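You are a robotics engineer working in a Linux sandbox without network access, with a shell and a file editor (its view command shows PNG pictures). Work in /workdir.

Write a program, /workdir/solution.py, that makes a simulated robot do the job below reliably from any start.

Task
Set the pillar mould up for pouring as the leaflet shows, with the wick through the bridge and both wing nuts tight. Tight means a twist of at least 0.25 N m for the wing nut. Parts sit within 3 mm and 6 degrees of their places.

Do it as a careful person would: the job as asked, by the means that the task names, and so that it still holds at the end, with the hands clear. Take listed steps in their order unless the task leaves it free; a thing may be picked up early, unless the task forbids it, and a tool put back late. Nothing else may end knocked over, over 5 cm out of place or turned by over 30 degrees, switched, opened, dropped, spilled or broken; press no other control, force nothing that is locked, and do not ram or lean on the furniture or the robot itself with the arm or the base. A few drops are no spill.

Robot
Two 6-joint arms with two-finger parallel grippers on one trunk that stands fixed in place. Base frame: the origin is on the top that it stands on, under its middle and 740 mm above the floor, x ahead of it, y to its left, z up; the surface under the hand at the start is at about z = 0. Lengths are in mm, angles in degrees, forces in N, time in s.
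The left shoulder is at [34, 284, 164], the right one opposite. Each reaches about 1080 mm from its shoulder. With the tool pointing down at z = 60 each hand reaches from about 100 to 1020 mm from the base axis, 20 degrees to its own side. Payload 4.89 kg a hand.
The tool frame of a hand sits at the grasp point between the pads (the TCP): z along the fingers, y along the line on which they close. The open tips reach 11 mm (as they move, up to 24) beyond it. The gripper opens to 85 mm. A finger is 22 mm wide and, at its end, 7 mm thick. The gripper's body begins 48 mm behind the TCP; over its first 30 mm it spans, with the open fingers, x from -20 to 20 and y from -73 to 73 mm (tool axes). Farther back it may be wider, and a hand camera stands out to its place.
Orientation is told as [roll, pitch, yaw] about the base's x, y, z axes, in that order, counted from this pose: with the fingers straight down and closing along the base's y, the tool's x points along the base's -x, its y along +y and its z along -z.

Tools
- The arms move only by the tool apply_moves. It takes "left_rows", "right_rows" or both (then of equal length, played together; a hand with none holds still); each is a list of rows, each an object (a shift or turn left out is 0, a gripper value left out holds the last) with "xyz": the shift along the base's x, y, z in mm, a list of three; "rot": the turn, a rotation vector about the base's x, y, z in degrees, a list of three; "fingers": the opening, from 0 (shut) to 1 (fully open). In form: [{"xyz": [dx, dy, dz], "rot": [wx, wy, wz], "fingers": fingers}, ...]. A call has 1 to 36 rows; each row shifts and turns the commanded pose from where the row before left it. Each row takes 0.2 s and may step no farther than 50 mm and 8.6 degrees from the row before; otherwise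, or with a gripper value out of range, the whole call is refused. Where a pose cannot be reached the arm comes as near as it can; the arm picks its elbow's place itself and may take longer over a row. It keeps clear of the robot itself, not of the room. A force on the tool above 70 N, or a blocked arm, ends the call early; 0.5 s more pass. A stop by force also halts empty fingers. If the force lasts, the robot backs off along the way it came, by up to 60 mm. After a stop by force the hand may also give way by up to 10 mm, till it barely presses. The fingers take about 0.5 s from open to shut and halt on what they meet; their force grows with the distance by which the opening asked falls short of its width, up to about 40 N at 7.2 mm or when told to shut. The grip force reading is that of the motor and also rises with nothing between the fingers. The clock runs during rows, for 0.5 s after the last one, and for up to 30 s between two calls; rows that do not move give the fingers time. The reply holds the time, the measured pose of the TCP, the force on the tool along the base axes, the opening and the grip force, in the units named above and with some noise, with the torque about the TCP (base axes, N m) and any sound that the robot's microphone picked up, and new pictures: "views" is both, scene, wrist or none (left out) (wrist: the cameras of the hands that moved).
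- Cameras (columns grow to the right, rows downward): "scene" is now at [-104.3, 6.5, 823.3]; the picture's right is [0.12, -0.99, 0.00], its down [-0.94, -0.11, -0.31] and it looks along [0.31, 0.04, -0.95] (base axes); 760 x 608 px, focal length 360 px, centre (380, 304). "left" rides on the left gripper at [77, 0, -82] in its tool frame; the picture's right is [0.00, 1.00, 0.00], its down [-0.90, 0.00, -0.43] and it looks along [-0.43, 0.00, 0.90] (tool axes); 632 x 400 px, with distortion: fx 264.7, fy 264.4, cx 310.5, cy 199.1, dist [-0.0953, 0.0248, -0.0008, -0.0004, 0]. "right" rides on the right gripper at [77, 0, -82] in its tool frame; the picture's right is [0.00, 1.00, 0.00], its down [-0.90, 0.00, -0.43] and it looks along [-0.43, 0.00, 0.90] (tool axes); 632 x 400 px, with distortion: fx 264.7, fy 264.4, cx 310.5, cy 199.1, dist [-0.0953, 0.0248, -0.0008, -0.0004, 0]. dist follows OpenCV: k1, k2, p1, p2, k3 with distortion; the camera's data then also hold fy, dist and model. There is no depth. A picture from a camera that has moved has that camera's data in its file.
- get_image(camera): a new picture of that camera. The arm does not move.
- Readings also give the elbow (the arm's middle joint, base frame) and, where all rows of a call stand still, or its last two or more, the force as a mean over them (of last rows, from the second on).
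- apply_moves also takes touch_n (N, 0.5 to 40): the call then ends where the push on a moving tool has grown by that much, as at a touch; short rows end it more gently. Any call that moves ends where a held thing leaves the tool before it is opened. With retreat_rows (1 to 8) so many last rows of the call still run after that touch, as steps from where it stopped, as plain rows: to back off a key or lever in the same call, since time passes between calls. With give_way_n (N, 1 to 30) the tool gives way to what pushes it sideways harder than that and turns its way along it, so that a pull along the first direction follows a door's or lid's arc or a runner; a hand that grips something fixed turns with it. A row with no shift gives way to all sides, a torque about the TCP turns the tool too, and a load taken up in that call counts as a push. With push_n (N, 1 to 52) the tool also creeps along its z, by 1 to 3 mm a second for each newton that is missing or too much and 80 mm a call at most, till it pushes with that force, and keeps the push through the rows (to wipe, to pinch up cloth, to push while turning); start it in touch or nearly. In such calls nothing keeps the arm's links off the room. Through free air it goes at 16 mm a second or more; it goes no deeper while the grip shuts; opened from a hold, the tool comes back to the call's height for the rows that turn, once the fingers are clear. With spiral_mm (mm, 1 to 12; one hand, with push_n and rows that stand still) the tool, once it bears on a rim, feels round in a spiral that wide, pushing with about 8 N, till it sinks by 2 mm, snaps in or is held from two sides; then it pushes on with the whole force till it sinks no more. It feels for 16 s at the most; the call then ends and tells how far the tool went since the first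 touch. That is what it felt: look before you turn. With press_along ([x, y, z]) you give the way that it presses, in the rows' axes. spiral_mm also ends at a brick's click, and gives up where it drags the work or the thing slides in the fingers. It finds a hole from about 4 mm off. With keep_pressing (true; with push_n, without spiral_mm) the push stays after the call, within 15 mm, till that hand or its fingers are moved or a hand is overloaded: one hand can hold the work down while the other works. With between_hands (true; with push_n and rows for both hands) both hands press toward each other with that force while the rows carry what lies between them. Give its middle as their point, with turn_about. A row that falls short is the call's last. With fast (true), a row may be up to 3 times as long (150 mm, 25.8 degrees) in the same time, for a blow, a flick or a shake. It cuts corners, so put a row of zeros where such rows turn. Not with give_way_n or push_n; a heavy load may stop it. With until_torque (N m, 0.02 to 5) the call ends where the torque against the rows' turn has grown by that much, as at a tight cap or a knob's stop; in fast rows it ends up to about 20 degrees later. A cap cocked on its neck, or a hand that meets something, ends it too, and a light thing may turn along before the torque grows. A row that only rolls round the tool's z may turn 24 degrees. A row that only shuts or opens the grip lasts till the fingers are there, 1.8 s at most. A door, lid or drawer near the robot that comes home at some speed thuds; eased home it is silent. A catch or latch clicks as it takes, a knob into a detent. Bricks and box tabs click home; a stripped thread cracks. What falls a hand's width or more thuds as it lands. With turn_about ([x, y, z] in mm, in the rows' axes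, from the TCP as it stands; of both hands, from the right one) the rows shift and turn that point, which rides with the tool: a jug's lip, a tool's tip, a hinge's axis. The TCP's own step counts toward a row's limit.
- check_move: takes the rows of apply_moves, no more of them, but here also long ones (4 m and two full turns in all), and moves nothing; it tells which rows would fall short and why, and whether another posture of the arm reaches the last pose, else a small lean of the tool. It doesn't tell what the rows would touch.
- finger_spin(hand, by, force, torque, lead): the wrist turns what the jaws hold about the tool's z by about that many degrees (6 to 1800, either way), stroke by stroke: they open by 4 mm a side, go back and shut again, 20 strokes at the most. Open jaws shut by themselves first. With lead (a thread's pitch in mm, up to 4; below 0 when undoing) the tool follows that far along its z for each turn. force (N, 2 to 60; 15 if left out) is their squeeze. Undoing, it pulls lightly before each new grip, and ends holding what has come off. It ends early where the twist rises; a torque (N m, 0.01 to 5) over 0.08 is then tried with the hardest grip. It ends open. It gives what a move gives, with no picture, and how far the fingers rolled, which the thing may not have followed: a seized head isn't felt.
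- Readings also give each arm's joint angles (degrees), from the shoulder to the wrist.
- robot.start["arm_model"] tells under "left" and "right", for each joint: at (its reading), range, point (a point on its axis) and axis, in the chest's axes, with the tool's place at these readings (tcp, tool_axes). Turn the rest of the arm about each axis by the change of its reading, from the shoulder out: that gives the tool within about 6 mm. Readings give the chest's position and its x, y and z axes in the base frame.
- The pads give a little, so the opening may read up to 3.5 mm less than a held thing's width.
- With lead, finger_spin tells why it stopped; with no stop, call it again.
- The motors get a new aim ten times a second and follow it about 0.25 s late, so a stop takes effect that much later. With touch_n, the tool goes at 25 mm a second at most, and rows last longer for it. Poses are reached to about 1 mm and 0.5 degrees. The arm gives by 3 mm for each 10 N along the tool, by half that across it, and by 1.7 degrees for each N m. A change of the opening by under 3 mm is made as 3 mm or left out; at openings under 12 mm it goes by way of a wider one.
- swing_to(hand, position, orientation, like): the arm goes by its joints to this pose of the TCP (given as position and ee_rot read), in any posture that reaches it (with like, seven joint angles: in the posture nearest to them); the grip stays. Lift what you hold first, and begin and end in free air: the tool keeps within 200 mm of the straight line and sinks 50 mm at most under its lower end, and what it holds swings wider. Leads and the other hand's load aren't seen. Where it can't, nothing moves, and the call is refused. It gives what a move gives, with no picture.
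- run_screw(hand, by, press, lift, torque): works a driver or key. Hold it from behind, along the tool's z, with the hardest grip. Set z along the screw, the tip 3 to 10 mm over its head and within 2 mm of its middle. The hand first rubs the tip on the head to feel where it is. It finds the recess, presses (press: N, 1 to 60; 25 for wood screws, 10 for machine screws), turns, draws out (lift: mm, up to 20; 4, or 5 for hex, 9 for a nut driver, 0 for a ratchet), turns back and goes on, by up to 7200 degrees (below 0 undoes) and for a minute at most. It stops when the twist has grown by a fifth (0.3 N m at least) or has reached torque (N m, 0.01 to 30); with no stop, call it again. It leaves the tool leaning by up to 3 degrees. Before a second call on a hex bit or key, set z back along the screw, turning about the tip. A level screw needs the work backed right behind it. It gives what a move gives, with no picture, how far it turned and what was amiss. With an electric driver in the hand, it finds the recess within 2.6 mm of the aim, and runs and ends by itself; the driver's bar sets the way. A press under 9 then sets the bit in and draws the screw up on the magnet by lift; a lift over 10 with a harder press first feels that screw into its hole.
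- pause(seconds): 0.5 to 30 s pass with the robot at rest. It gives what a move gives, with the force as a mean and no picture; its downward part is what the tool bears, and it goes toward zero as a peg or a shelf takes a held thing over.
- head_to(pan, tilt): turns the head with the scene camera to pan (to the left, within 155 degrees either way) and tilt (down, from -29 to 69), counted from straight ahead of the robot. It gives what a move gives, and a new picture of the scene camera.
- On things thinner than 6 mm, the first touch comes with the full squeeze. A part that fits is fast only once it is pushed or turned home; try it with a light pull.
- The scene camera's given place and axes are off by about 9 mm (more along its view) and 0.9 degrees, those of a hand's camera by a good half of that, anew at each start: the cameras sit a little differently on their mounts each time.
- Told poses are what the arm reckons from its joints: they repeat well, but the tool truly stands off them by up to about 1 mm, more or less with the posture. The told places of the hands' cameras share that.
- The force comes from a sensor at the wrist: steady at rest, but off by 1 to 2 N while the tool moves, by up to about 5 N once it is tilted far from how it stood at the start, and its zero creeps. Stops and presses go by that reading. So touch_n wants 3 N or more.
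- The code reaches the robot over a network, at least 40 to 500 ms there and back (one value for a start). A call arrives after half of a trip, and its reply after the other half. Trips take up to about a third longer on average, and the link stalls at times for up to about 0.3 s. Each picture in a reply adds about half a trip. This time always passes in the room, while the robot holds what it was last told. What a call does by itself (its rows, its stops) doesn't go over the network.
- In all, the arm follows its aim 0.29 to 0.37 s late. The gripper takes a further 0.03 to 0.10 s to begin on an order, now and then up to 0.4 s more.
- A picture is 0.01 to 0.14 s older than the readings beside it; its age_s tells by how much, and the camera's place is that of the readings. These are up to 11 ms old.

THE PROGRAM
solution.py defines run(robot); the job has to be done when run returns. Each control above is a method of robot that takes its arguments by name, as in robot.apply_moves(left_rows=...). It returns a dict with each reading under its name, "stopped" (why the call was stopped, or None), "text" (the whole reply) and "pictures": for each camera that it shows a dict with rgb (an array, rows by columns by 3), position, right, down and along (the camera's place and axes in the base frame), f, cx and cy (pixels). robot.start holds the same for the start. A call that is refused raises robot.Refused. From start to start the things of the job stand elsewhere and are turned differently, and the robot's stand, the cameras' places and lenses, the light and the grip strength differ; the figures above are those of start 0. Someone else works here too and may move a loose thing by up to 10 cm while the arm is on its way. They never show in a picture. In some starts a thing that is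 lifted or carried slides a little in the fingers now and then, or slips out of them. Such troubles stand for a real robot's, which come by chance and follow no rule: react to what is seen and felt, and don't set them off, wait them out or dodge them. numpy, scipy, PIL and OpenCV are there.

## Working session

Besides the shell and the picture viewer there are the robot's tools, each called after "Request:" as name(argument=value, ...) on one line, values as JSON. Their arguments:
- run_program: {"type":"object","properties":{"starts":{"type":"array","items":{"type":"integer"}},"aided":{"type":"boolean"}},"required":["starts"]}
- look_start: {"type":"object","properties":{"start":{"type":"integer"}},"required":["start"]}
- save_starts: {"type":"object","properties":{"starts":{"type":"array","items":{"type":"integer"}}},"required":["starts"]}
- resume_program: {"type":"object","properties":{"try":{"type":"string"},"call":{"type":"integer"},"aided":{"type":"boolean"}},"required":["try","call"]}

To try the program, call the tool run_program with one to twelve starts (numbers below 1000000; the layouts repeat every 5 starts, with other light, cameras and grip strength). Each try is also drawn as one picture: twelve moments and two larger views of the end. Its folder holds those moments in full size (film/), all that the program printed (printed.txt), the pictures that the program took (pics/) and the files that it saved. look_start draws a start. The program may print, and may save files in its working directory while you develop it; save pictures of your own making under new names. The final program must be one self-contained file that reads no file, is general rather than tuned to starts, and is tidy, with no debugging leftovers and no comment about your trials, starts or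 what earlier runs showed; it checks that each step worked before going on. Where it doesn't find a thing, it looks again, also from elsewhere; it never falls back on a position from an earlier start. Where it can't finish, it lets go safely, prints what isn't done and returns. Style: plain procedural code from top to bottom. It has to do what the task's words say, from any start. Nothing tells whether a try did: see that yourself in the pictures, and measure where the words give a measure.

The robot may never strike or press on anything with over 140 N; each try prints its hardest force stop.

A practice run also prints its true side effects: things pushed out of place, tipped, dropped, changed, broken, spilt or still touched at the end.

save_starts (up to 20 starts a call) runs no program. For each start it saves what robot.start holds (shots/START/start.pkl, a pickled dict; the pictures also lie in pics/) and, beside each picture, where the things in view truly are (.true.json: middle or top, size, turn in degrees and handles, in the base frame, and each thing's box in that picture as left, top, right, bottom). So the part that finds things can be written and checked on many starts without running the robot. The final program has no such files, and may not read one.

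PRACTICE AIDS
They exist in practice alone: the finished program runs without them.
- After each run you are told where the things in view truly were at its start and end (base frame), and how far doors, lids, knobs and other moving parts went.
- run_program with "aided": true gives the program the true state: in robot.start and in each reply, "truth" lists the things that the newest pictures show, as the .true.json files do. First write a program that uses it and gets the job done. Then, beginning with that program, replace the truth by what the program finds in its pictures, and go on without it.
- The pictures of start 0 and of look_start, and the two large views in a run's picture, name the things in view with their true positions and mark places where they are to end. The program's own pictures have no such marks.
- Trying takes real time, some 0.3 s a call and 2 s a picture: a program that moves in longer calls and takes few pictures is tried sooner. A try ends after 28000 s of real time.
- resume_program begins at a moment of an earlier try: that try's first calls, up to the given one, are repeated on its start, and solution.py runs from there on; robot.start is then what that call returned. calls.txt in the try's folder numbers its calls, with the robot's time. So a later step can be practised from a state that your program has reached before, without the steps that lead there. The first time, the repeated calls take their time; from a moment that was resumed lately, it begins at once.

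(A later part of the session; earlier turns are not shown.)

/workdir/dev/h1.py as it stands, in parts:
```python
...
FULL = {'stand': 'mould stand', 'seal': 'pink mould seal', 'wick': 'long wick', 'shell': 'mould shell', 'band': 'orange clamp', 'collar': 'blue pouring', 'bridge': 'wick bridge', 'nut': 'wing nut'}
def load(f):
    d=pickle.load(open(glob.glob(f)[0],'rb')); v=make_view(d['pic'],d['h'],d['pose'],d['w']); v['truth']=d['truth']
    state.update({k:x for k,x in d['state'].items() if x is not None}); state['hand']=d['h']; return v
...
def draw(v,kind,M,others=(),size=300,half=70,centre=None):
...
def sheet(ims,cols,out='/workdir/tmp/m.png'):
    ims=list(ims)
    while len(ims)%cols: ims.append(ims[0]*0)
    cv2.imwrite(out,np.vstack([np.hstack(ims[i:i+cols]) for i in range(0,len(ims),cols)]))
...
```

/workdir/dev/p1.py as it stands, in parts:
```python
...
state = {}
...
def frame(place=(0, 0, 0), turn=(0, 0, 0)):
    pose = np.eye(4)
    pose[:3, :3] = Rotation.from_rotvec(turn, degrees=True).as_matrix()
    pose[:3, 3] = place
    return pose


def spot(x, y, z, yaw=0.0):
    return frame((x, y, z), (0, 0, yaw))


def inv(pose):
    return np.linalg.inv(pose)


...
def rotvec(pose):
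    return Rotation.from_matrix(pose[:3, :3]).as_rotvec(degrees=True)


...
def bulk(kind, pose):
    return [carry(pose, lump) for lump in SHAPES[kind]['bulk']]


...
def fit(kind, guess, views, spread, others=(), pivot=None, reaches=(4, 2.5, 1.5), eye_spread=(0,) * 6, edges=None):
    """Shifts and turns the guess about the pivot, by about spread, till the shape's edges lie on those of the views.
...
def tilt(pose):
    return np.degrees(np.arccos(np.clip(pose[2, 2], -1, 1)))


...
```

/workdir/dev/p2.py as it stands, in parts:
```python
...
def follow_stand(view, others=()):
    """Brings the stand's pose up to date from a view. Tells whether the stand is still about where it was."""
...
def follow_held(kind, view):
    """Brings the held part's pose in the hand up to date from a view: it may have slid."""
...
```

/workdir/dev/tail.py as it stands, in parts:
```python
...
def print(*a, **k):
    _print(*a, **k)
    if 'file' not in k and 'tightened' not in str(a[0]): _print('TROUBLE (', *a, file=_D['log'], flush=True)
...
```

```bash
cd /workdir/runs; for d in 030* 033* 035* 036* 037* 038*; do echo "== $d"; grep -E "HELD|sink" $d/log.txt | grep -v "^LOOK" | awk '/HELD/{printf "%s\n",$0}' | cut -c4-110 ; done | grep -E "==|seal|band|collar" | head -170
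```

```text
== 030_start14
HELD seal [ -1.6   0.7 -33.7] [0.  0.5 0. ] true [ -0.6   1.3 -34.5] yaw 116 tilt 0
HELD seal [ -1.9   0.6 -33.3] [0.  0.8 0. ] true [ -0.5   1.2 -34.7] yaw 116 tilt 1
HELD seal [  2.1   0.5 -34.4] [ -0.  -10.2   0.4] true [ -0.5   1.4 -40.8] yaw 115 tilt 11
HELD seal [  1.    0.5 -33.3] [-0.  -9.1  0.3] true [ -1.3   1.7 -37.6] yaw 115 tilt 9
HELD band [ -0.4   0.  -25.3] [ 0.  -0.1 -0. ] true [  0.6   0.3 -25.4] yaw 46 tilt 0
HELD band [ -0.2  -0.2 -25.5] [ 0.  -0.1 -0. ] true [  1.5   0.  -26.1] yaw 47 tilt 0
HELD collar [  0.7   0.  -23.4] [ 0.2 -0.1  0. ] true [  2.1   0.5 -24.3] yaw 46 tilt 0
HELD collar [  0.5  -0.2 -23.9] [ 0.2 -0.2  0. ] true [  1.9   0.3 -23.9] yaw 45 tilt 0
== 030_start15
HELD seal [ -0.7  -0.1 -32.9] [0.2 0.8 0. ] true [  1.   -0.6 -33.6] yaw 124 tilt 0
HELD seal [ -0.2   0.2 -33.1] [0.2 0.7 0. ] true [  0.8   0.1 -34.7] yaw 125 tilt 1
HELD band [  0.2   0.3 -25.3] [ 0.  -0.3 -0. ] true [  1.    0.2 -25.1] yaw 37 tilt 0
HELD band [  0.2  -0.  -25.4] [ 0.  -0.2 -0. ] true [  0.5   0.2 -25.6] yaw 37 tilt 0
HELD collar [ -0.5  -0.1 -23.2] [-0.  -0.5  0. ] true [  0.4  -0.1 -22.7] yaw 7 tilt 0
HELD collar [ -0.3  -0.2 -23.2] [-0.  -0.6  0. ] true [  0.5  -0.5 -23.4] yaw 7 tilt 0
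== 030_start16
HELD seal [ -1.2   0.5 -32.3] [-0.1  1.1  0. ] true [  0.3   0.4 -34. ] yaw 130 tilt 0
HELD seal [ -1.    0.5 -32.6] [-0.1  0.8  0. ] true [  0.2   0.6 -34.8] yaw 130 tilt 1
HELD seal [  2.    0.6 -33.1] [-0.1 -9.6  0.3] true [  0.6  -0.  -40.3] yaw 129 tilt 11
HELD seal [  0.6   0.5 -29.2] [-0.1 -8.4  0.3] true [ -2.    0.  -33.9] yaw 130 tilt 8
HELD band [  0.4  -0.4 -24.8] [ 0.1  0.3 -0. ] true [  0.5   0.1 -24.7] yaw 36 tilt 0
HELD band [  0.4  -0.2 -24.8] [ 0.1  0.1 -0. ] true [ -0.2   0.1 -25. ] yaw 36 tilt 0
HELD collar [  0.7   0.1 -22.3] [ 0.1 -0.   0. ] true [  0.6  -0.1 -22.4] yaw 6 tilt 0
HELD collar [  0.9   0.1 -22.4] [ 0.1  0.1 -0. ] true [  1.1   0.2 -22.6] yaw 6 tilt 0
== 030_start17
HELD seal [ -1.3   0.1 -33.2] [-0.1  1.4 -0. ] true [ -0.6   0.5 -33.5] yaw -116 tilt 0
HELD seal [ -1.5  -0.2 -33.1] [-0.1  1.4 -0. ] true [ -1.2   0.8 -34.1] yaw -116 tilt 1
HELD band [ -0.3  -0.2 -25. ] [ 0.1 -0.3  0. ] true [ -0.5  -0.  -25.3] yaw -42 tilt 0
HELD band [ -0.1   0.1 -25. ] [ 0.1  0.  -0. ] true [ -0.8   0.2 -25.3] yaw -42 tilt 0
HELD collar [  0.5  -0.  -23.4] [-0.1 -0.7  0. ] true [ -0.   -1.  -23.7] yaw -42 tilt 0
HELD collar [  0.4  -0.1 -23.1] [-0.1 -0.3  0. ] true [  0.7  -0.7 -23.7] yaw -42 tilt 1
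== 030_start18
== 030_start19
== 030_start20
HELD seal [ -1.8   0.5 -33.1] [-0.2  1.   0. ] true [ -0.5   0.3 -34.2] yaw 124 tilt 0
HELD seal [ -1.7   0.6 -33.3] [-0.2  0.7  0. ] true [ -0.5   0.1 -35. ] yaw 124 tilt 1
HELD band [ -0.1  -0.  -25. ] [-0.2 -0.8 -0. ] true [  1.   -0.1 -25.3] yaw 37 tilt 0
HELD band [ -0.2   0.  -25.2] [-0.2 -0.6 -0. ] true [  0.8   0.1 -25. ] yaw 37 tilt 1
HELD collar [ -0.1   0.1 -23.6] [ 0.  -0.4 -0. ] true [  0.6   0.2 -23.6] yaw 42 tilt 1
HELD collar [ -0.2   0.3 -23.6] [ 0.  -0.2 -0. ] true [  1.   -0.3 -24. ] yaw 42 tilt 1
== 030_start21
HELD seal [ -0.9   0.1 -32.8] [-0.   0.8 -0. ] true [ -0.2  -0.5 -33.1] yaw 160 tilt 0
HELD seal [ -0.9  -0.1 -32.5] [-0.   0.9 -0. ] true [ -0.6  -0.4 -33.9] yaw 160 tilt 0
HELD band [  0.6  -0.  -24.7] [-0.4 -0.7 -0. ] true [  0.1  -1.1 -24.6] yaw 36 tilt 0
HELD band [  0.8  -0.5 -25.1] [-0.4 -0.6 -0. ] true [  0.2  -0.8 -24.6] yaw 36 tilt 0
HELD collar [  0.6  -0.3 -23.5] [-0.  -0.6  0. ] true [ -0.3  -1.  -23.6] yaw 6 tilt 0
HELD collar [  0.3  -0.1 -23.2] [-0.  -0.4  0. ] true [ -0.6  -1.  -23.8] yaw 7 tilt 1
== 030_start22
HELD seal [ -0.2  -0.1 -33.3] [-0.   1.1 -0. ] true [ -0.5   0.7 -34.1] yaw -142 tilt 0
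HELD seal [ -0.   -0.1 -32.6] [-0.   0.7 -0. ] true [ -0.4   0.6 -33.8] yaw -141 tilt 1
HELD band [ -0.1   0.2 -24.7] [ 0.3 -0.1 -0. ] true [  0.9   0.7 -24.8] yaw -42 tilt 0
HELD band [ -0.2   0.3 -24.6] [ 0.3  0.  -0. ] true [  0.5   1.2 -24.9] yaw -43 tilt 0
HELD collar [ -0.3  -0.3 -22.9] [-0.2  0.  -0. ] true [  1.    0.4 -23.4] yaw -42 tilt 0
HELD collar [ -0.4  -0.4 -23.1] [-0.2  0.2 -0. ] true [  0.5   1.  -23.4] yaw -42 tilt 0
== 030_start23
HELD seal [ -0.7   0.4 -32.6] [0.  0.9 0. ] true [ -0.6   0.  -33. ] yaw 124 tilt 0
HELD seal [ -0.6   0.5 -33. ] [0.  0.7 0. ] true [ -0.6   0.7 -34.3] yaw 125 tilt 1
HELD band [ -0.2   0.1 -24.9] [ 0.2 -0.   0. ] true [ -1.   -0.1 -24.3] yaw 20 tilt 0
HELD band [ -0.4   0.1 -24.6] [ 0.2  0.3 -0. ] true [ -1.3   0.6 -24.2] yaw 21 tilt 0
HELD collar [  0.2   0.2 -23.5] [-0.3 -0.9  0. ] true [  0.1   0.2 -23.7] yaw -40 tilt 0
HELD collar [  0.5  -0.2 -23.8] [-0.3 -0.8  0. ] true [  0.4   0.1 -24. ] yaw -40 tilt 0
== 030_start24
HELD seal [ -0.4  -0.2 -32.7] [-0.1  0.8  0. ] true [ -0.3   0.2 -33.6] yaw 167 tilt 0
HELD seal [ -0.4  -0.4 -32.8] [-0.1  0.6  0. ] true [  0.2   0.3 -33.5] yaw 167 tilt 1
HELD seal [  1.6  -0.5 -32.7] [-0.1 -8.7 -0. ] true [ -0.3   0.9 -38.4] yaw 167 tilt 10
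HELD seal [ -0.2  -0.3 -32.7] [-0.1  0.4  0. ] true [ -0.1   0.3 -32.4] yaw 168 tilt 0
== 030_start9
HELD seal [ -1.    0.2 -33.2] [ 0.2  0.2 -0. ] true [ -0.3  -0.2 -33.6] yaw 169 tilt 0
HELD seal [ -1.   -0.1 -33.3] [ 0.2  0.4 -0. ] true [ -0.7  -0.7 -33.6] yaw 169 tilt 0
HELD band [ -0.2   0.1 -24.6] [ 0.1  0.3 -0. ] true [  1.4   0.2 -24.9] yaw 46 tilt 0
HELD band [ -0.    0.3 -24.6] [ 0.1  0.2 -0. ] true [  1.8  -0.  -24.9] yaw 46 tilt 0
HELD collar [ -0.1  -0.1 -23.3] [-0.1 -0.1 -0. ] true [  1.7   0.1 -23.9] yaw 47 tilt 0
HELD collar [ -0.2  -0.2 -23.3] [-0.1  0.1  0. ] true [  1.   -0.1 -23. ] yaw 47 tilt 0
== 033_start18
== 033_start3
== 033_start4
== 035_start10
HELD seal [ -1.6  -0.6 -33.7] [-0.3  0.8  0. ] true [ -0.2   0.7 -33.7] yaw 124 tilt 0
HELD seal [ -1.2  -0.4 -33.5] [-0.3  0.8  0. ] true [ -0.7   0.3 -34.5] yaw 124 tilt 1
HELD seal [  1.8  -0.9 -33.4] [-0.3 -9.5  0.4] true [  0.1   0.8 -40.1] yaw 125 tilt 11
HELD seal [ -0.6  -0.8 -33.5] [-0.3  0.6  0. ] true [ -0.5   0.4 -32.6] yaw 125 tilt 0
== 035_start18
HELD seal [ -1.4  -0.3 -32.8] [0.1 0.9 0. ] true [ -0.5   0.3 -34. ] yaw 124 tilt 0
HELD seal [ -1.3  -0.3 -33.1] [0.1 0.5 0. ] true [ -1.2   0.4 -33.5] yaw 124 tilt 1
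HELD band [  0.2  -0.1 -25.5] [ 0.  -0.2 -0. ] true [  0.5  -0.2 -25.5] yaw 20 tilt 0
HELD band [  0.1  -0.5 -25.4] [-0.   0.1 -0. ] true [  0.6  -0.2 -24.9] yaw 20 tilt 0
HELD collar [ -0.1  -0.  -22.5] [-0.1  0.2  0. ] true [  0.6  -0.2 -23.2] yaw -10 tilt 0
HELD collar [  0.2  -0.  -22.7] [-0.1  0.1  0. ] true [  0.6   0.1 -22.7] yaw -10 tilt 0
== 035_start19
HELD seal [ -2.2   0.2 -32.5] [-0.1  0.6  0. ] true [ -1.1   1.1 -32.9] yaw 121 tilt 0
HELD seal [ -1.7   0.2 -32.4] [-0.1  0.3  0. ] true [ -1.2   0.5 -33.6] yaw 121 tilt 1
HELD seal [  1.1   0.2 -32.9] [-0.1 -7.7  0.3] true [ -0.4   0.7 -37.9] yaw 122 tilt 8
HELD seal [ -1.1   0.4 -33. ] [-0.1 -0.  -0. ] true [ -1.5   1.5 -32.6] yaw 122 tilt 0
HELD band [ -0.1  -0.1 -25.4] [-0.2  0.5 -0. ] true [  0.3   0.  -26. ] yaw 46 tilt 0
HELD band [  0.   -0.2 -25.5] [-0.2  0.3  0. ] true [ -0.2  -0.1 -25.7] yaw 46 tilt 1
HELD collar [  0.3   0.2 -24.9] [-0.3 -0.3 -0. ] true [  0.5  -0.2 -24.6] yaw 45 tilt 0
HELD collar [  0.1   0.2 -25. ] [-0.3 -0.4 -0. ] true [ -0.4  -0.2 -24.8] yaw 45 tilt 0
== 035_start21
== 035_start22
HELD seal [ -1.3   0.3 -33. ] [-0.2  1.4 -0. ] true [ -1.    1.2 -33.4] yaw -141 tilt 0
HELD seal [ -1.6   0.3 -32.8] [-0.2  1.3 -0. ] true [ -0.5   1.  -34.1] yaw -141 tilt 1
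HELD band [ -0.2   0.3 -25.2] [0.  0.2 0. ] true [  0.2   0.2 -25.6] yaw 3 tilt 0
HELD band [ -0.2   0.2 -25.2] [0.  0.2 0. ] true [  0.5   0.7 -25.6] yaw 3 tilt 0
HELD collar [  0.3   0.1 -22.4] [ 0.2 -0.4  0. ] true [  1.5   0.5 -23.5] yaw 3 tilt 0
HELD collar [  0.4   0.  -22.6] [ 0.2 -0.2  0. ] true [  0.8   0.1 -23. ] yaw 4 tilt 0
== 036_start10
HELD seal [ -0.8  -0.3 -32.9] [0.2 1.  0. ] true [  0.    0.6 -34. ] yaw 125 tilt 0
HELD seal [ -0.7  -0.3 -33.1] [0.2 0.9 0. ] true [ -0.3   0.2 -33.4] yaw 124 tilt 1
HELD band [ -0.2  -0.1 -25.8] [-0.1 -0.3 -0. ] true [ -0.1   1.2 -25.6] yaw 37 tilt 0
HELD band [ -0.2  -0.5 -25.9] [-0.1 -0.1 -0. ] true [  0.5   0.7 -25.9] yaw 36 tilt 0
HELD collar [ -0.6   0.2 -23.9] [ 0. -0. -0.] true [ -1.1   0.7 -24.2] yaw 37 tilt 0
HELD collar [ -0.7   0.2 -23.5] [-0.   0.1 -0. ] true [  0.1   1.4 -23.9] yaw 37 tilt 0
== 036_start15
HELD seal [ -1.9   0.8 -33.2] [0.2 0.5 0. ] true [ -0.3  -0.4 -34.2] yaw 124 tilt 0
HELD seal [ -1.8   0.6 -33. ] [0.2 0.6 0. ] true [ -0.4   0.2 -34.3] yaw 125 tilt 0
HELD seal [  0.9   0.7 -33.5] [ 0.2 -7.   0.2] true [  0.9  -0.2 -38.9] yaw 125 tilt 8
HELD seal [ -0.4   0.5 -31.7] [ 0.2 -4.6  0.1] true [ -1.7  -0.3 -33.6] yaw 125 tilt 4
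HELD band [ -0.1   0.  -25.4] [-0.1 -0.1 -0. ] true [  1.3  -0.1 -25.8] yaw 37 tilt 0
HELD band [ -0.2   0.2 -25.3] [-0.1 -0.1 -0. ] true [  1.   -0.1 -25.3] yaw 37 tilt 0
HELD collar [  0.3  -0.  -22.5] [ 0.4 -0.1  0. ] true [  1.7  -0.1 -23.3] yaw 7 tilt 0
HELD collar [  0.2  -0.1 -22.7] [ 0.4 -0.1  0. ] true [  1.3   0.1 -23.2] yaw 7 tilt 0
== 036_start18
HELD seal [ -0.6  -0.3 -33. ] [-0.4  0.5  0. ] true [ -0.2  -0.2 -33.2] yaw 169 tilt 0
HELD seal [ -0.3  -0.2 -33. ] [-0.4  0.3  0. ] true [ -0.3   0.4 -33.4] yaw 170 tilt 0
HELD band [  0.8   0.2 -25.1] [ 0.  -0.3 -0. ] true [  1.5   0.2 -25.3] yaw 20 tilt 0
HELD band [  1.1   0.  -25. ] [ 0.  -0.2 -0. ] true [  1.5  -0.5 -25.2] yaw 21 tilt 0
HELD collar [ -0.1   0.3 -22.8] [-0.1 -0.  -0. ] true [  0.    0.1 -22.6] yaw -40 tilt 0
HELD collar [  0.3   0.2 -23.1] [-0.1 -0.1 -0. ] true [  0.4  -0.1 -23.5] yaw -40 tilt 0
== 036_start19
HELD seal [ -1.6  -0.1 -33.2] [ 0.3  0.5 -0. ] true [ -1.    1.6 -34.1] yaw 167 tilt 0
HELD seal [ -2.2  -0.2 -33. ] [ 0.3  0.7 -0. ] true [ -0.7   0.9 -33.6] yaw 167 tilt 0
== 036_start21
HELD seal [ -0.9  -0.2 -33.9] [ 0.2  0.5 -0. ] true [  0.9  -0.5 -34.9] yaw 160 tilt 0
HELD seal [ -0.9  -0.1 -33.7] [ 0.2  0.5 -0. ] true [  0.5  -0.4 -35.1] yaw 160 tilt 1
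HELD seal [  1.5  -0.1 -33.9] [ 0.2 -9.1  0. ] true [  0.2  -0.  -39.2] yaw 160 tilt 9
HELD seal [ -0.7  -0.3 -32.4] [ 0.2  0.3 -0. ] true [ -0.5  -0.1 -32.3] yaw 160 tilt 0
HELD band [  0.6  -0.5 -25.3] [ 0.1 -0.4 -0. ] true [  0.7  -0.6 -24.9] yaw 36 tilt 0
HELD band [  0.2  -0.4 -25.2] [ 0.1 -0.7 -0. ] true [  0.3  -0.3 -25.7] yaw 36 tilt 1
HELD collar [ -0.2  -0.1 -22.9] [-0.1 -0.1 -0. ] true [  0.4  -0.8 -22.8] yaw 7 tilt 0
HELD collar [  0.2   0.1 -22.9] [-0.1 -0.1 -0. ] true [  0.2  -1.2 -23.3] yaw 7 tilt 0
== 036_start22
HELD seal [ -0.9  -0.1 -33.5] [-0.3  1.  -0. ] true [ -0.2   0.9 -33.9] yaw -142 tilt 0
HELD seal [ -0.4  -0.  -33.4] [-0.3  0.4  0. ] true [  0.1   1.  -34.1] yaw -142 tilt 1
HELD band [ -0.9   0.1 -24.3] [0.4 0.4 0. ] true [ -0.3   1.1 -24.5] yaw -42 tilt 0
HELD band [ -0.7   0.2 -24.5] [0.4 0.4 0. ] true [  0.3   1.3 -24.3] yaw -42 tilt 0
HELD collar [ -0.1   0.2 -22.9] [ 0.4 -0.2 -0. ] true [  0.7   0.7 -22.6] yaw -42 tilt 0
HELD collar [ -0.1   0.4 -22.9] [ 0.4 -0.2 -0. ] true [  0.5   0.9 -23.1] yaw -42 tilt 0
== 036_start24
HELD seal [ -1.   -0.  -34.5] [0.  0.5 0. ] true [ -0.9  -0.2 -34.7] yaw 167 tilt 0
HELD seal [ -0.7  -0.3 -34.2] [0.  0.3 0. ] true [ -1.1   0.3 -34.3] yaw 167 tilt 0
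HELD seal [  1.7  -0.  -34.7] [-0.  -9.2  0. ] true [ -0.3  -0.2 -39.1] yaw 168 tilt 9
HELD seal [ -0.3  -0.  -33.7] [-0.  -0.6  0. ] true [ -1.8   0.2 -32.7] yaw 169 tilt 0
HELD band [ -0.   -0.1 -25.1] [-0.   0.1 -0. ] true [ -1.5  -0.1 -25. ] yaw 46 tilt 0
HELD band [  0.   -0.1 -25.3] [-0.   0.1 -0. ] true [ -1.    0.4 -25.1] yaw 46 tilt 1
HELD collar [  1.4  -0.1 -23.8] [ 0.  -0.1 -0. ] true [ -0.5   0.8 -23.4] yaw 46 tilt 0
HELD collar [  1.3  -0.1 -23.6] [-0.   0.1 -0. ] true [  0.3   0.7 -23.6] yaw 46 tilt 1
== 037_start15
== 037_start21
== 037_start22
HELD seal [ -0.9  -0.3 -32.8] [ 0.1  1.1 -0. ] true [ -0.3   0.3 -33.4] yaw -144 tilt 0
HELD seal [ -0.8  -0.1 -32.3] [ 0.1  0.5 -0. ] true [ -1.    1.  -33.5] yaw -144 tilt 1
== 037_start3
== 038_start20
HELD seal [ -1.1   0.  -33.1] [-0.3  0.6  0. ] true [ -0.4   0.3 -33.4] yaw -148 tilt 0
HELD seal [ -3.    0.3 -31.6] [-0.3  1.6  0. ] true [ -0.7   0.7 -33. ] yaw -147 tilt 0
HELD seal [ -1.2   0.4 -30.7] [-0.3 -6.7 -0. ] true [ -0.1  -0.3 -40.3] yaw -147 tilt 11
HELD seal [  0.2   0.1 -31.2] [-0.3 -7.8 -0. ] true [ -1.   -0.1 -37.8] yaw -147 tilt 10
HELD seal [ -0.8   0.4 -31. ] [-0.3 -7.3 -0. ] true [  0.9   0.5 -31.7] yaw -148 tilt 1
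HELD seal [  0.5   0.3 -32.6] [ -0.3 -10.6  -0. ] true [  1.9   0.4 -38.3] yaw -148 tilt 11
```

```bash
cd /workdir/dev; cat > t28.py <<'EOF'
exec(open('h1.py').read())
from collections import defaultdict
def true(v,kind,near):
    out=[]
    for t in v['truth'] or []:
        if FULL[kind] in t['name']:
            a=t['yaw']; p=np.array(t['centre'][:2]+[t['foot_top_z'][0]])
            if kind=='shell': a+=90; p=p-13.65*np.array([np.cos(np.radians(a)),np.sin(np.radians(a)),0])
            out.append((spot(*p,a),t['tilt']))
    return min(out,key=lambda o:np.linalg.norm((o[0]-near)[:3,3])) if out else None
def reading(n): return state['w']
R=defaultdict(list)
for run in sorted(glob.glob('../runs/03[05678]_*')):
    fs=sorted(glob.glob(run+'/[0-9]*.pkl'))
    for i,f in enumerate(fs[:-2]):
        if f.endswith('_put.pkl') and fs[i-1].endswith('_pick.pkl') and fs[i+1].endswith('_put.pkl'):
            kind=f.split('_')[-2]
            try:
                v=load(f); h0=state['held'].copy(); state['highest']=h0[2,3]; state['w']=v['opening']
                v2=load(fs[i+1]); follow_held(kind,v2); h2=state['held']; follow_stand(v2,bulk(kind,v2['pose']@h2))
            except Exception as e: continue
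            t=true(v2,kind,v2['pose']@h2); s=true(v2,'stand',state['stand'])
            if t is None or s is None: continue
            Rm=v2['pose'][:3,:3].T; es=Rm@(state['stand']-s[0])[:3,3]
            e0=Rm@(v2['pose']@h0-t[0])[:3,3]; e2=Rm@(v2['pose']@h2-t[0])[:3,3]
            R[kind].append(np.r_[es[:2],(e0-es)[:2],e0[2],(e2-es)[:2],e2[2],(h2-h0)[:3,3],rotvec(h2@inv(h0))[1:]])
np.set_printoptions(precision=2)
print('stand err | stay err | fit err | change')
for k,a in R.items():
    a=np.array(a); print(k,len(a)); print('  med',np.median(a,0)); print('  mad',1.48*np.median(abs(a-np.median(a,0)),0))
    for r in a:
        if abs(r[2])>2 or abs(r[5])>2 or abs(r[4])>2 or abs(r[7])>2: print('     ',r)
EOF
time python t28.py
```

```text
stand err | stay err | fit err | change
seal 26
  med [-0.02 -0.12  0.44 -0.39  0.5  -0.46 -0.35  1.15 -0.86 -0.13  0.42  0.67 -0.  ]
  mad [0.47 0.49 0.47 0.64 0.3  0.57 0.62 0.51 0.43 0.23 0.28 0.26 0.  ]
      [-0.26 -1.   -0.07  0.37  1.41 -0.84  0.88  2.15 -0.77  0.51  0.74  0.82 -0.  ]
wick 24
  med [-0.07 -0.22  0.83 -0.39  0.06  0.28 -0.51  0.38 -0.58 -0.12  0.34  0.34 -0.  ]
  mad [0.62 0.45 0.68 0.35 0.38 0.69 0.52 0.78 0.5  0.33 0.56 0.32 0.  ]
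      [-0.28  0.08  1.8   1.05  0.19  2.28  0.84 -1.43  0.48 -0.21 -1.62 -0.31 -0.  ]
      [ 0.11 -0.31  2.39 -0.44  0.58  1.45 -1.11  1.12 -0.94 -0.67  0.54  0.46 -0.  ]
      [-0.13 -0.29  0.01  0.48 -0.29  0.45  0.62 -2.02  0.44  0.14 -1.73 -0.36 -0.  ]
      [ 0.1   0.26  0.97 -0.34  2.   -0.16 -0.15  2.11 -1.13  0.19  0.11  0.7  -0.  ]
      [ 0.09 -0.43  2.14 -0.48 -0.71  0.91 -1.01 -0.62 -1.23 -0.53  0.1   0.63  0.  ]
shell 44
  med [-0.03 -0.11  0.14  0.21  0.12  0.13  0.03 -0.28  0.   -0.12 -0.32  0.    0.14]
  mad [0.29 0.41 0.57 0.53 0.34 0.57 0.4  0.47 0.4  0.41 0.39 0.   0.27]
      [ 0.51 -0.21 -0.48 -0.75  6.1  -0.2  -0.11 -0.77  0.28  0.64 -6.87 -0.    0.8 ]
      [-0.07  0.08 -0.84 -0.34  5.42 -0.56 -0.33 -0.35  0.28  0.01 -5.77 -0.   -0.53]
      [ 0.2  -0.49 -2.02  0.2  -0.1  -1.39  0.05  0.38  0.63 -0.15  0.48  0.    0.12]
      [-0.08  0.07 -0.56  0.08  3.32  0.35 -0.78 -0.67  0.91 -0.85 -3.99  0.   -0.27]
      [ 0.1   0.49 -0.05  0.25 -1.92  1.24  0.45 -2.93  1.29  0.21 -1.01 -0.   -0.04]
band 21
  med [-0.64 -0.23  0.24  0.07  0.09  0.15 -0.01  0.16  0.08 -0.04  0.02 -0.01  0.  ]
  mad [0.62 1.12 0.52 0.59 0.29 0.36 0.59 0.29 0.31 0.29 0.2  0.15 0.  ]
collar 21
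  med [-0.59 -0.44  0.02  0.35  0.21  0.11  0.24  0.21  0.14 -0.07 -0.02 -0.1  -0.  ]
  mad [0.69 1.39 0.49 0.44 0.28 0.36 0.71 0.26 0.2  0.26 0.16 0.1  0.  ]
bridge 20
  med [-0.67 -0.36  0.07  0.03  0.45  0.46  0.04 -0.07  0.4  -0.16 -0.55 -0.26 -0.  ]
  mad [0.51 1.32 0.68 0.51 0.38 0.81 0.31 0.41 0.29 0.25 0.6  0.14 0.  ]
      [-1.08 -0.71  0.42  0.96  3.3   0.61  0.47  0.1   0.19 -0.49 -3.2  -0.07  0.  ]
nut 33
  med [ 0.38  0.63 -0.03 -0.51  0.39 -0.17 -0.24  0.35 -0.04  0.28 -0.38 -0.72 -0.07]
  mad [0.54 0.87 0.7  0.96 0.84 0.93 0.56 0.75 0.64 0.39 0.77 2.62 1.37]
      [-0.12  0.35 -0.83  0.01  2.14 -1.   -0.24  1.54 -0.17 -0.25 -0.6  -0.54  1.46]
      [ 0.94  0.82 -0.24 -0.54  2.03 -0.56 -0.62  2.17 -0.31 -0.08  0.14  5.25  1.91]
      [ 0.51 -0.02  0.82  0.74  1.29  2.08  0.47 -0.97  1.27 -0.27 -2.26  2.    1.72]
      [ 0.38 -0.16  2.46 -0.09  1.49  2.15  0.28  0.4  -0.31  0.37 -1.09 -1.66 -0.65]
real	1m12.722s
user	1m11.649s
sys	0m2.688s
```

```bash
cd /workdir/runs; for d in 0*; do [ -f $d/log.txt ] && awk -v d=$d '/=====/{k=$2} /grip 3|grip [0-9]+ ok/{g=$0} /left the tool/{print d,k, $0; print "      last grip:", g}' $d/log.txt; done | sed 's/stopped in //; s/(.* hand): the held thing left the tool[^[]*//; s/ F \[.*//' | cut -c1-150; grep -l "left the tool" */calls.txt */printed.txt 2>/dev/null | wc -l
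```

```text
021_start10 seal    go 8 row 8 [180.3  35.1  68.2] yaw 46
      last grip:    grip 3 ok [112.6 290.9  50.7] yaw 150
021_start10 seal TROUBLE seal RuntimeError
      last grip:    grip 3 ok [112.6 290.9  50.7] yaw 150
021_start9 shell    go 29 row 5 [250.8 267.8 280. ] yaw 73
      last grip:    grip 3 ok [254. 274. 118.] yaw 77
021_start9 shell TROUBLE shell RuntimeError
      last grip:    grip 3 ok [254. 274. 118.] yaw 77
021_start9 shell    go 5 row 5 [117.3  17.1 261.5] yaw -91
      last grip:    grip 3 ok [253.7 274.  118. ] yaw 77
021_start9 shell TROUBLE shell RuntimeError
      last grip:    grip 3 ok [253.7 274.  118. ] yaw 77
022_start9 shell    go 3 row 3 [234.  189.5 146.7] yaw 77
      last grip:    grip 3 ok [233.8 189.6 117. ] yaw 77
022_start9 shell TROUBLE shell RuntimeError
      last grip:    grip 3 ok [233.8 189.6 117. ] yaw 77
027_start9 seal    go 5 row 5 [143.2  18.5 189.5] yaw 48
      last grip:    grip 3 ok [144.2  19.9  46.5] yaw 45
027_start9 seal TROUBLE seal RuntimeError
      last grip:    grip 3 ok [144.2  19.9  46.5] yaw 45
030_start19 seal    go 23 row 18 [142.9  18.6 279.9] yaw 47
      last grip:    grip 3 ok [151.4 291.1  45.5] yaw 135
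030_start19 seal TROUBLE seal RuntimeError
      last grip:    grip 3 ok [151.4 291.1  45.5] yaw 135
030_start24 wick    go 14 row 7 [138.3 124.3 280. ] yaw 71
      last grip:    grip 3 ok [132.4 211.2 118.3] yaw 90
030_start24 wick TROUBLE wick RuntimeError
      last grip:    grip 3 ok [132.4 211.2 118.3] yaw 90
030_start9 nut    go 30 row 15 [  92.5 -101.5  279.7] yaw -9
      last grip:    grip 3 ok [  47.1 -258.7   37.3] yaw -73
030_start9 nut TROUBLE nut RuntimeError
      last grip:    grip 3 ok [  47.1 -258.7   37.3] yaw -73
033_start18     go 14 row 5 [260.8  95.3 279.9] yaw 80
      last grip:    grip 3 ok [249.  199.7 116.5] yaw 80
033_start18     go 4 row 4 [275.   43.2 137.3] yaw -90
      last grip:    grip 3 ok [274.7  43.4 107.2] yaw -90
035_start10 shell    bring 17 row 4 [226.6 195.4 146. ] yaw 90
      last grip:    grip 3 ok [223.1 211.9 115.6] yaw 94
035_start10 shell TROUBLE 
      last grip:    grip 3 ok [223.1 211.9 115.6] yaw 94
035_start19 nut    bring 2 row 2 [  44.9 -259.5   72.6] yaw -74
      last grip:    grip 3 ok [  45.1 -260.    38. ] yaw -74
035_start19 nut TROUBLE 
      last grip:    grip 3 ok [  45.1 -260.    38. ] yaw -74
036_start19 shell    bring 49 row 3 [243.1 260.  145.5] yaw 79
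      last grip:    grip 3 ok [254.8 274.5 115.3] yaw 78
036_start19 shell TROUBLE 
      last grip:    grip 3 ok [254.8 274.5 115.3] yaw 78
038_start20 seal    bring 34 row 19 [ 62.5 125.1  74.8] yaw 142
      last grip:    grip 3 ok [112.2 286.   45.8] yaw 150
11
```

```bash
cd /workdir/runs; sed -n '/===== collar/,/===== bridge/p' 038_start21/log.txt | grep -E "LOOK|collar q|ANY|TURN" | cut -c1-150 | head -70; ls 038_start21/any_*; grep -h "fit find collar" 036*/log.txt | awk '{print $5}' | sort | tr '\n' ' '
```

```text
LOOK 153_collar_look_from t 1022.3 [ 149.7 -229.8  289.6] yaw -90 w 85.1
   fit find collar q 0.85 [ 115.2 -276.6   12. ] moved [-0.8 -1.1  0. ] [0. 0. 0.] err [ 0.2 -0.6  0. ] yaw 84 tilt 0
   fit find collar q 0.58 [ 114.5 -281.4    0. ] moved [0.  0.1 0. ] [0. 0. 0.] err [ -0.5  -5.4 -12. ] yaw 84 tilt 0
LOOK 154_collar_look_from t 1028.6 [149.5  19.1 290.7] yaw -90 w 85.1
LOOK 155_collar_pick t 1033.2 [ 155.7 -301.8  175. ] yaw -90 w 74.3
LOOK 156_collar_pick t 1035.6 [ 115.4 -275.9   70.8] yaw -90 w 74.3
   fit <genexpr> collar q 0.82 [ 115.2 -275.8   12. ] moved [-0.1  0.8  0. ] [0. 0. 0.] err [0.2 0.2 0. ] yaw 84 tilt 0
   fit <genexpr> collar q 0.40 [ 113.3 -280.5    0. ] moved [-0.5  0.6  0. ] [0. 0. 0.] err [ -1.7  -4.5 -12. ] yaw 84 tilt 0
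   fit refit collar q 0.75 [ 115.1 -275.6   12. ] moved [-0.1  0.2  0. ] [0. 0. 0.] err [0.1 0.4 0. ] yaw 84 tilt 0
LOOK 157_collar_pick t 1039.5 [ 115.3 -275.9   35.6] yaw -90 w 74.3
   fit refit collar q 0.67 [ 115.  -275.4   12. ] moved [-0.1  0.1  0. ] [0. 0. 0.] err [-0.   0.6  0. ] yaw 84 tilt 0
LOOK 158_collar_pick t 1047.2 [ 114.5 -275.    35.5] yaw -90 w 58.0
LOOK 159_collar_seated t 1066.4 [201.4   6.9 200.1] yaw -54 w 0.0
LOOK 160_collar_seated t 1071.2 [202.1   7.  199.9] yaw -107 w 0.0
LOOK 161_collar_seated t 1077.1 [202.2   6.7 200. ] yaw -7 w 0.0
LOOK 162_collar_look_from t 1081.7 [ 149.6 -229.1  289.8] yaw -90 w 85.1
LOOK 163_collar_look_from t 1085.1 [149.4  18.9 291.2] yaw -90 w 85.1
LOOK 164_collar_look_from t 1090.4 [ 204.9 -327.2  199.7] yaw -0 w 85.1
LOOK 165_collar_find_dropped t 1093.1 [ 203.5 -286.2  190.4] yaw 50 w 85.1
LOOK 166_collar_find_dropped t 1095.7 [ 195.2 -396.6  200. ] yaw -0 w 85.1
LOOK 167_collar_find_dropped t 1098.1 [ 213.8 -376.6  240. ] yaw -45 w 85.1
   fit find collar q 0.40 [ 183.7 -326.3   12. ] moved [0.5 1.6 0. ] [0. 0. 0.] err [-0.3  0.7 15. ] yaw 55 tilt 162
   fit find collar q 0.35 [ 186.2 -328.     0. ] moved [1.5 1.4 0. ] [0. 0. 0.] err [ 2.2 -1.   3. ] yaw 55 tilt 162
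   ANY collar at [ 184.2 -326.9] q 0.60 [ 184.2 -327.    20.1] tilt 17 xz 0.05 [([184.0, -327.0, 20.0], 162)]
   TURN ([184.0, -326.0, 31.0], 83, 5) ([115.0, -271.0, 33.0], 83, 21)
LOOK 168_collar_look_from t 1158.7 [ 150.4 -229.8  288.2] yaw -90 w 85.1
LOOK 169_collar_look_from t 1162.0 [149.2  19.2 290.8] yaw -90 w 85.1
LOOK 170_collar_look_from t 1167.3 [ 132.5 -287.9  200.3] yaw 0 w 85.1
LOOK 171_collar_find_dropped t 1170.0 [ 133.1 -247.6  189.7] yaw 50 w 85.1
LOOK 172_collar_find_dropped t 1173.6 [ 142.2 -337.9  240.2] yaw -45 w 85.1
LOOK 173_collar_find_dropped t 1176.1 [ 112.2 -297.9  189.5] yaw -90 w 85.1
   fit find collar q 0.78 [ 115.  -276.6   12. ] moved [-0.6  0.3  0. ] [0. 0. 0.] err [1.  0.4 0. ] yaw 56 tilt 180
   fit find collar q 0.36 [ 116.7 -277.9    0. ] moved [-0.5  0.6  0. ] [0. 0. 0.] err [  2.7  -0.9 -12. ] yaw 56 tilt 180
LOOK 174_collar_look_from t 1179.3 [ 150.3 -229.9  290.2] yaw -90 w 85.1
   fit find collar q 0.69 [ 114.5 -278.    12. ] moved [-1.5 -1.   0. ] [0. 0. 0.] err [ 0.5 -1.   0. ] yaw 56 tilt 180
   fit find collar q 0.57 [ 113.3 -283.6    0. ] moved [-1.2 -2.1  0. ] [0. 0. 0.] err [ -0.7  -6.6 -12. ] yaw 56 tilt 180
LOOK 175_collar_pick t 1187.4 [ 153.8 -303.   174.9] yaw -90 w 74.3
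LOOK 176_collar_pick t 1189.9 [ 115.1 -276.4   70.2] yaw -90 w 74.3
   fit <genexpr> collar q 0.53 [ 114.4 -276.9   12. ] moved [-0.1 -0.3  0. ] [0. 0. 0.] err [0.4 0.1 0. ] yaw 56 tilt 180
   fit <genexpr> collar q 0.43 [ 112.5 -282.     0. ] moved [-2.1 -0.9  0. ] [0. 0. 0.] err [ -1.5  -5.  -12. ] yaw 56 tilt 180
   fit refit collar q 0.46 [ 114.5 -276.6   12. ] moved [0.1 0.3 0. ] [0. 0. 0.] err [0.5 0.4 0. ] yaw 56 tilt 180
LOOK 177_collar_pick t 1194.2 [ 113.9 -276.9   35.2] yaw -90 w 74.3
   fit refit collar q 0.47 [ 114.7 -276.7   12. ] moved [ 0.2 -0.1  0. ] [0. 0. 0.] err [0.7 0.3 0. ] yaw 56 tilt 180
LOOK 178_collar_pick t 1199.6 [ 114.4 -276.8   34.8] yaw -90 w 58.4
LOOK 179_collar_put t 1222.1 [202.1   7.5 178.7] yaw -57 w 58.4
   fit follow_held collar q 0.69 [201.7   7.  155.7] moved [-0.6 -0.3 -0.2] [ 0. -0.  0.] err [ 0.7 -1.  -0.3] yaw 56 tilt 180
   fit follow_held collar q 0.52 [202.2   6.3 153.1] moved [-0.5 -1.2 -0.3] [1.1 0.  0. ] err [ 1.2 -1.7 -2.9] yaw 56 tilt 180
   fit follow_held collar q 0.21 [202.8   6.2 149.7] moved [-0.1 -1.6 -1.2] [-1.2 -0.  -0. ] err [ 1.8 -1.8 -6.3] yaw 56 tilt 180
   fit follow_held collar q 0.33 [200.3   9.2 157.6] moved [-0.6  1.9  1.5] [ 0.5 -0.   0. ] err [-0.7  1.2  1.6] yaw 56 tilt 180
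   fit follow_held collar q 0.38 [202.2   6.4 154.6] moved [-0.5 -0.4 -1.4] [ 2.  0. -0.] err [ 1.2 -1.6 -1.4] yaw 56 tilt 180
LOOK 180_collar_put t 1226.9 [202.2   7.3 138. ] yaw -57 w 58.4
   fit follow_held collar q 0.76 [202.1   6.8 114.8] moved [ 0.3 -0.2 -0.2] [-0.3 -0.   0. ] err [ 1.1 -0.2 -0.2] yaw 56 tilt 180
   fit follow_held collar q 0.55 [202.5   6.1 112.2] moved [ 0.2 -1.  -0.3] [0.8 0.  0. ] err [ 1.5 -0.9 -2.8] yaw 56 tilt 180
   fit follow_held collar q 0.24 [203.    5.  107.9] moved [ 0.1 -2.2 -2.1] [-1.9 -0.  -0. ] err [ 2.  -2.  -7.1] yaw 56 tilt 180
   fit follow_held collar q 0.62 [202.   7. 115.] moved [ 0.3 -0.6  0. ] [-6.7 -0.  -0. ] err [ 1. -0.  0.] yaw 56 tilt 180
   fit follow_held collar q 0.42 [202.4   6.3 113.9] moved [ 0.2  0.  -1.2] [ 2.  0. -0.] err [ 1.4 -0.7 -1.1] yaw 56 tilt 180
LOOK 181_collar_lower_onto t 1238.8 [202.5   7.  126.7] yaw -57 w 58.4
   fit follow_held collar q 0.66 [202.3   6.4 103.5] moved [-0.2 -0.  -0. ] [-0.2 -0.   0. ] err [ 1.3 -0.6  0.5] yaw 56 tilt 180
   fit follow_held collar q 0.51 [202.7   5.8 101. ] moved [-0.2 -0.8 -0. ] [0.9 0.  0. ] err [ 1.7 -1.2 -2. ] yaw 56 tilt 180
   fit follow_held collar q 0.28 [203.    5.2  97.3] moved [-0.2 -1.5 -1.3] [-1.5 -0.  -0. ] err [ 2.  -1.8 -5.7] yaw 56 tilt 180
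   fit follow_held collar q 0.38 [202.4   6.5 101.9] moved [-0.1 -0.9 -1.5] [-4.4 -0.   0. ] err [ 1.4 -0.5 -1.1] yaw 56 tilt 180
   fit follow_held collar q 0.47 [202.7   5.6 102.2] moved [-0.3 -0.2 -1.4] [1.9 0.  0. ] err [ 1.7 -1.4 -0.8] yaw 56 tilt 180
LOOK 182_collar_put t 1243.2 [202.8   8.1 137.2] yaw -57 w 58.4
   fit follow_held collar q 0.68 [202.5   7.9 114.6] moved [0.2 0.3 0.6] [ 0.2 -0.   0. ] err [ 0.5 -0.1  0.6] yaw 56 tilt 180
   fit follow_held collar q 0.50 [203.1   7.1 111.8] moved [ 0.2 -0.7  0.3] [ 1.3 -0.   0. ] err [ 1.1 -0.9 -2.2] yaw 56 tilt 180
   fit follow_held collar q 0.26 [203.6   5.8 107.4] moved [-0.  -2.  -1.6] [-1.7  0.  -0. ] err [ 1.6 -2.2 -6.6] yaw 56 tilt 180
   fit follow_held collar q 0.54 [202.4   8.1 114.8] moved [ 0.2 -0.1  0.8] [-6.  0. -0.] err [0.4 0.1 0.8] yaw 56 tilt 180
   fit follow_held collar q 0.40 [203.2   7.  113.5] moved [ 0.3 -0.1 -0.5] [ 1.6  0.  -0. ] err [ 1.2 -1.  -0.5] yaw 56 tilt 180
LOOK 183_collar_lower_onto t 1254.7 [202.6   6.7 126.4] yaw -58 w 58.4
   fit follow_held collar q 0.67 [202.3   6.3 103.5] moved [-0.1 -0.2 -0.1] [-0.2  0.  -0. ] err [ 1.3 -0.7 -0.5] yaw 55 tilt 180
038_start21/any_054.pkl
038_start21/any_077.pkl
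038_start21/any_100.pkl
038_start21/any_106.pkl
038_start21/any_112.pkl
038_start21/any_116.pkl
038_start21/any_168.pkl
038_start21/any_235.pkl
038_start21/any_241.pkl
038_start21/any_247.pkl
038_start21/any_253.pkl
038_start21/any_259.pkl
0.37 0.37 0.49 0.50 0.52 0.52 0.53 0.53 0.54 0.54 0.54 0.56 0.56 0.56 0.57 0.57 0.58 0.60 0.61 0.62 0.63 0.63 0.63 0.63 0.64 0.64 0.64 0.65 0.65 0.66 0.67 0.69 0.70 0.72 0.74 0.75 0.75 0.76 0.77 0.77 0.78 0.79 0.79 0.80 0.80 0.80 0.80 0.80 0.81 0.81 0.81 0.81 0.81 0.82 0.82 0.83 0.84 0.84 0.84 0.84 0.85 0.86 0.88 
```

```bash
cd /workdir/dev; cat > t29.py <<'EOF'
exec(open('h1.py').read())
def test(fs):
    vs=[load(f) for f in fs]
    t=[t for t in vs[0]['truth'] if FULL['collar'] in t['name']][0]; print(fs[0],t['centre'],t['tilt'])
    return vs,t
ims=[]
for run in ('038_start21','038_start22','038_start23'):
    fs=sorted(glob.glob(f'../runs/{run}/*_collar_*.pkl'))
    for i,f in enumerate(fs):
        if f.endswith('look_from.pkl') and fs[i+1].endswith('find_dropped.pkl'):
            vs,t=test(fs[i:i+4])
            for flip in (0,180):
                g=frame(t['centre'],(0,flip,0))@frame((0,0,-11))
                if t['tilt']==162:
                    g=pickle.load(open('../runs/038_start21/any_168.pkl','rb'))['pose']@frame((0,0,11),(0,flip,0))@frame((0,0,-11))
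                M,q=fit('fallen collar',g,vs,(3,3,4,8,8,8),(),frame(t['centre']))
                print('  flip',flip,'q %.2f'%q,round(tilt(M)),[round(fit('fallen collar',M,[v],(.3,.3,.3,0,0,0))[1],2) for v in vs])
                if run=='038_start21': ims+=[draw(v,'fallen collar',M,half=50) for v in vs]
sheet(ims,4)
EOF
python t29.py
```

```text
../runs/038_start21/164_collar_look_from.pkl [184.0, -327.0, 20.0] 162
  flip 0 q 0.60 17 [np.float64(0.58), np.float64(0.61), np.float64(0.65), np.float64(0.6)]
  flip 180 q 0.59 163 [np.float64(0.57), np.float64(0.6), np.float64(0.63), np.float64(0.58)]
../runs/038_start21/170_collar_look_from.pkl [114.0, -277.0, 23.0] 180
  flip 0 q 0.74 3 [np.float64(0.7), np.float64(0.8), np.float64(0.85), np.float64(0.64)]
  flip 180 q 0.55 176 [np.float64(0.53), np.float64(0.53), np.float64(0.6), np.float64(0.55)]
../runs/038_start22/165_collar_look_from.pkl [82.0, -102.0, 23.0] 0
  flip 0 q 0.79 1 [np.float64(0.75), np.float64(0.81), np.float64(0.75), np.float64(0.88)]
  flip 180 q 0.54 179 [np.float64(0.54), np.float64(0.52), np.float64(0.51), np.float64(0.61)]
../runs/038_start23/174_collar_look_from.pkl [270.0, -25.0, 11.0] 0
  flip 0 q 0.83 1 [np.float64(0.79), np.float64(0.88), np.float64(0.77), np.float64(0.87)]
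  flip 180 q 0.62 179 [np.float64(0.56), np.float64(0.67), np.float64(0.56), np.float64(0.73)]
```

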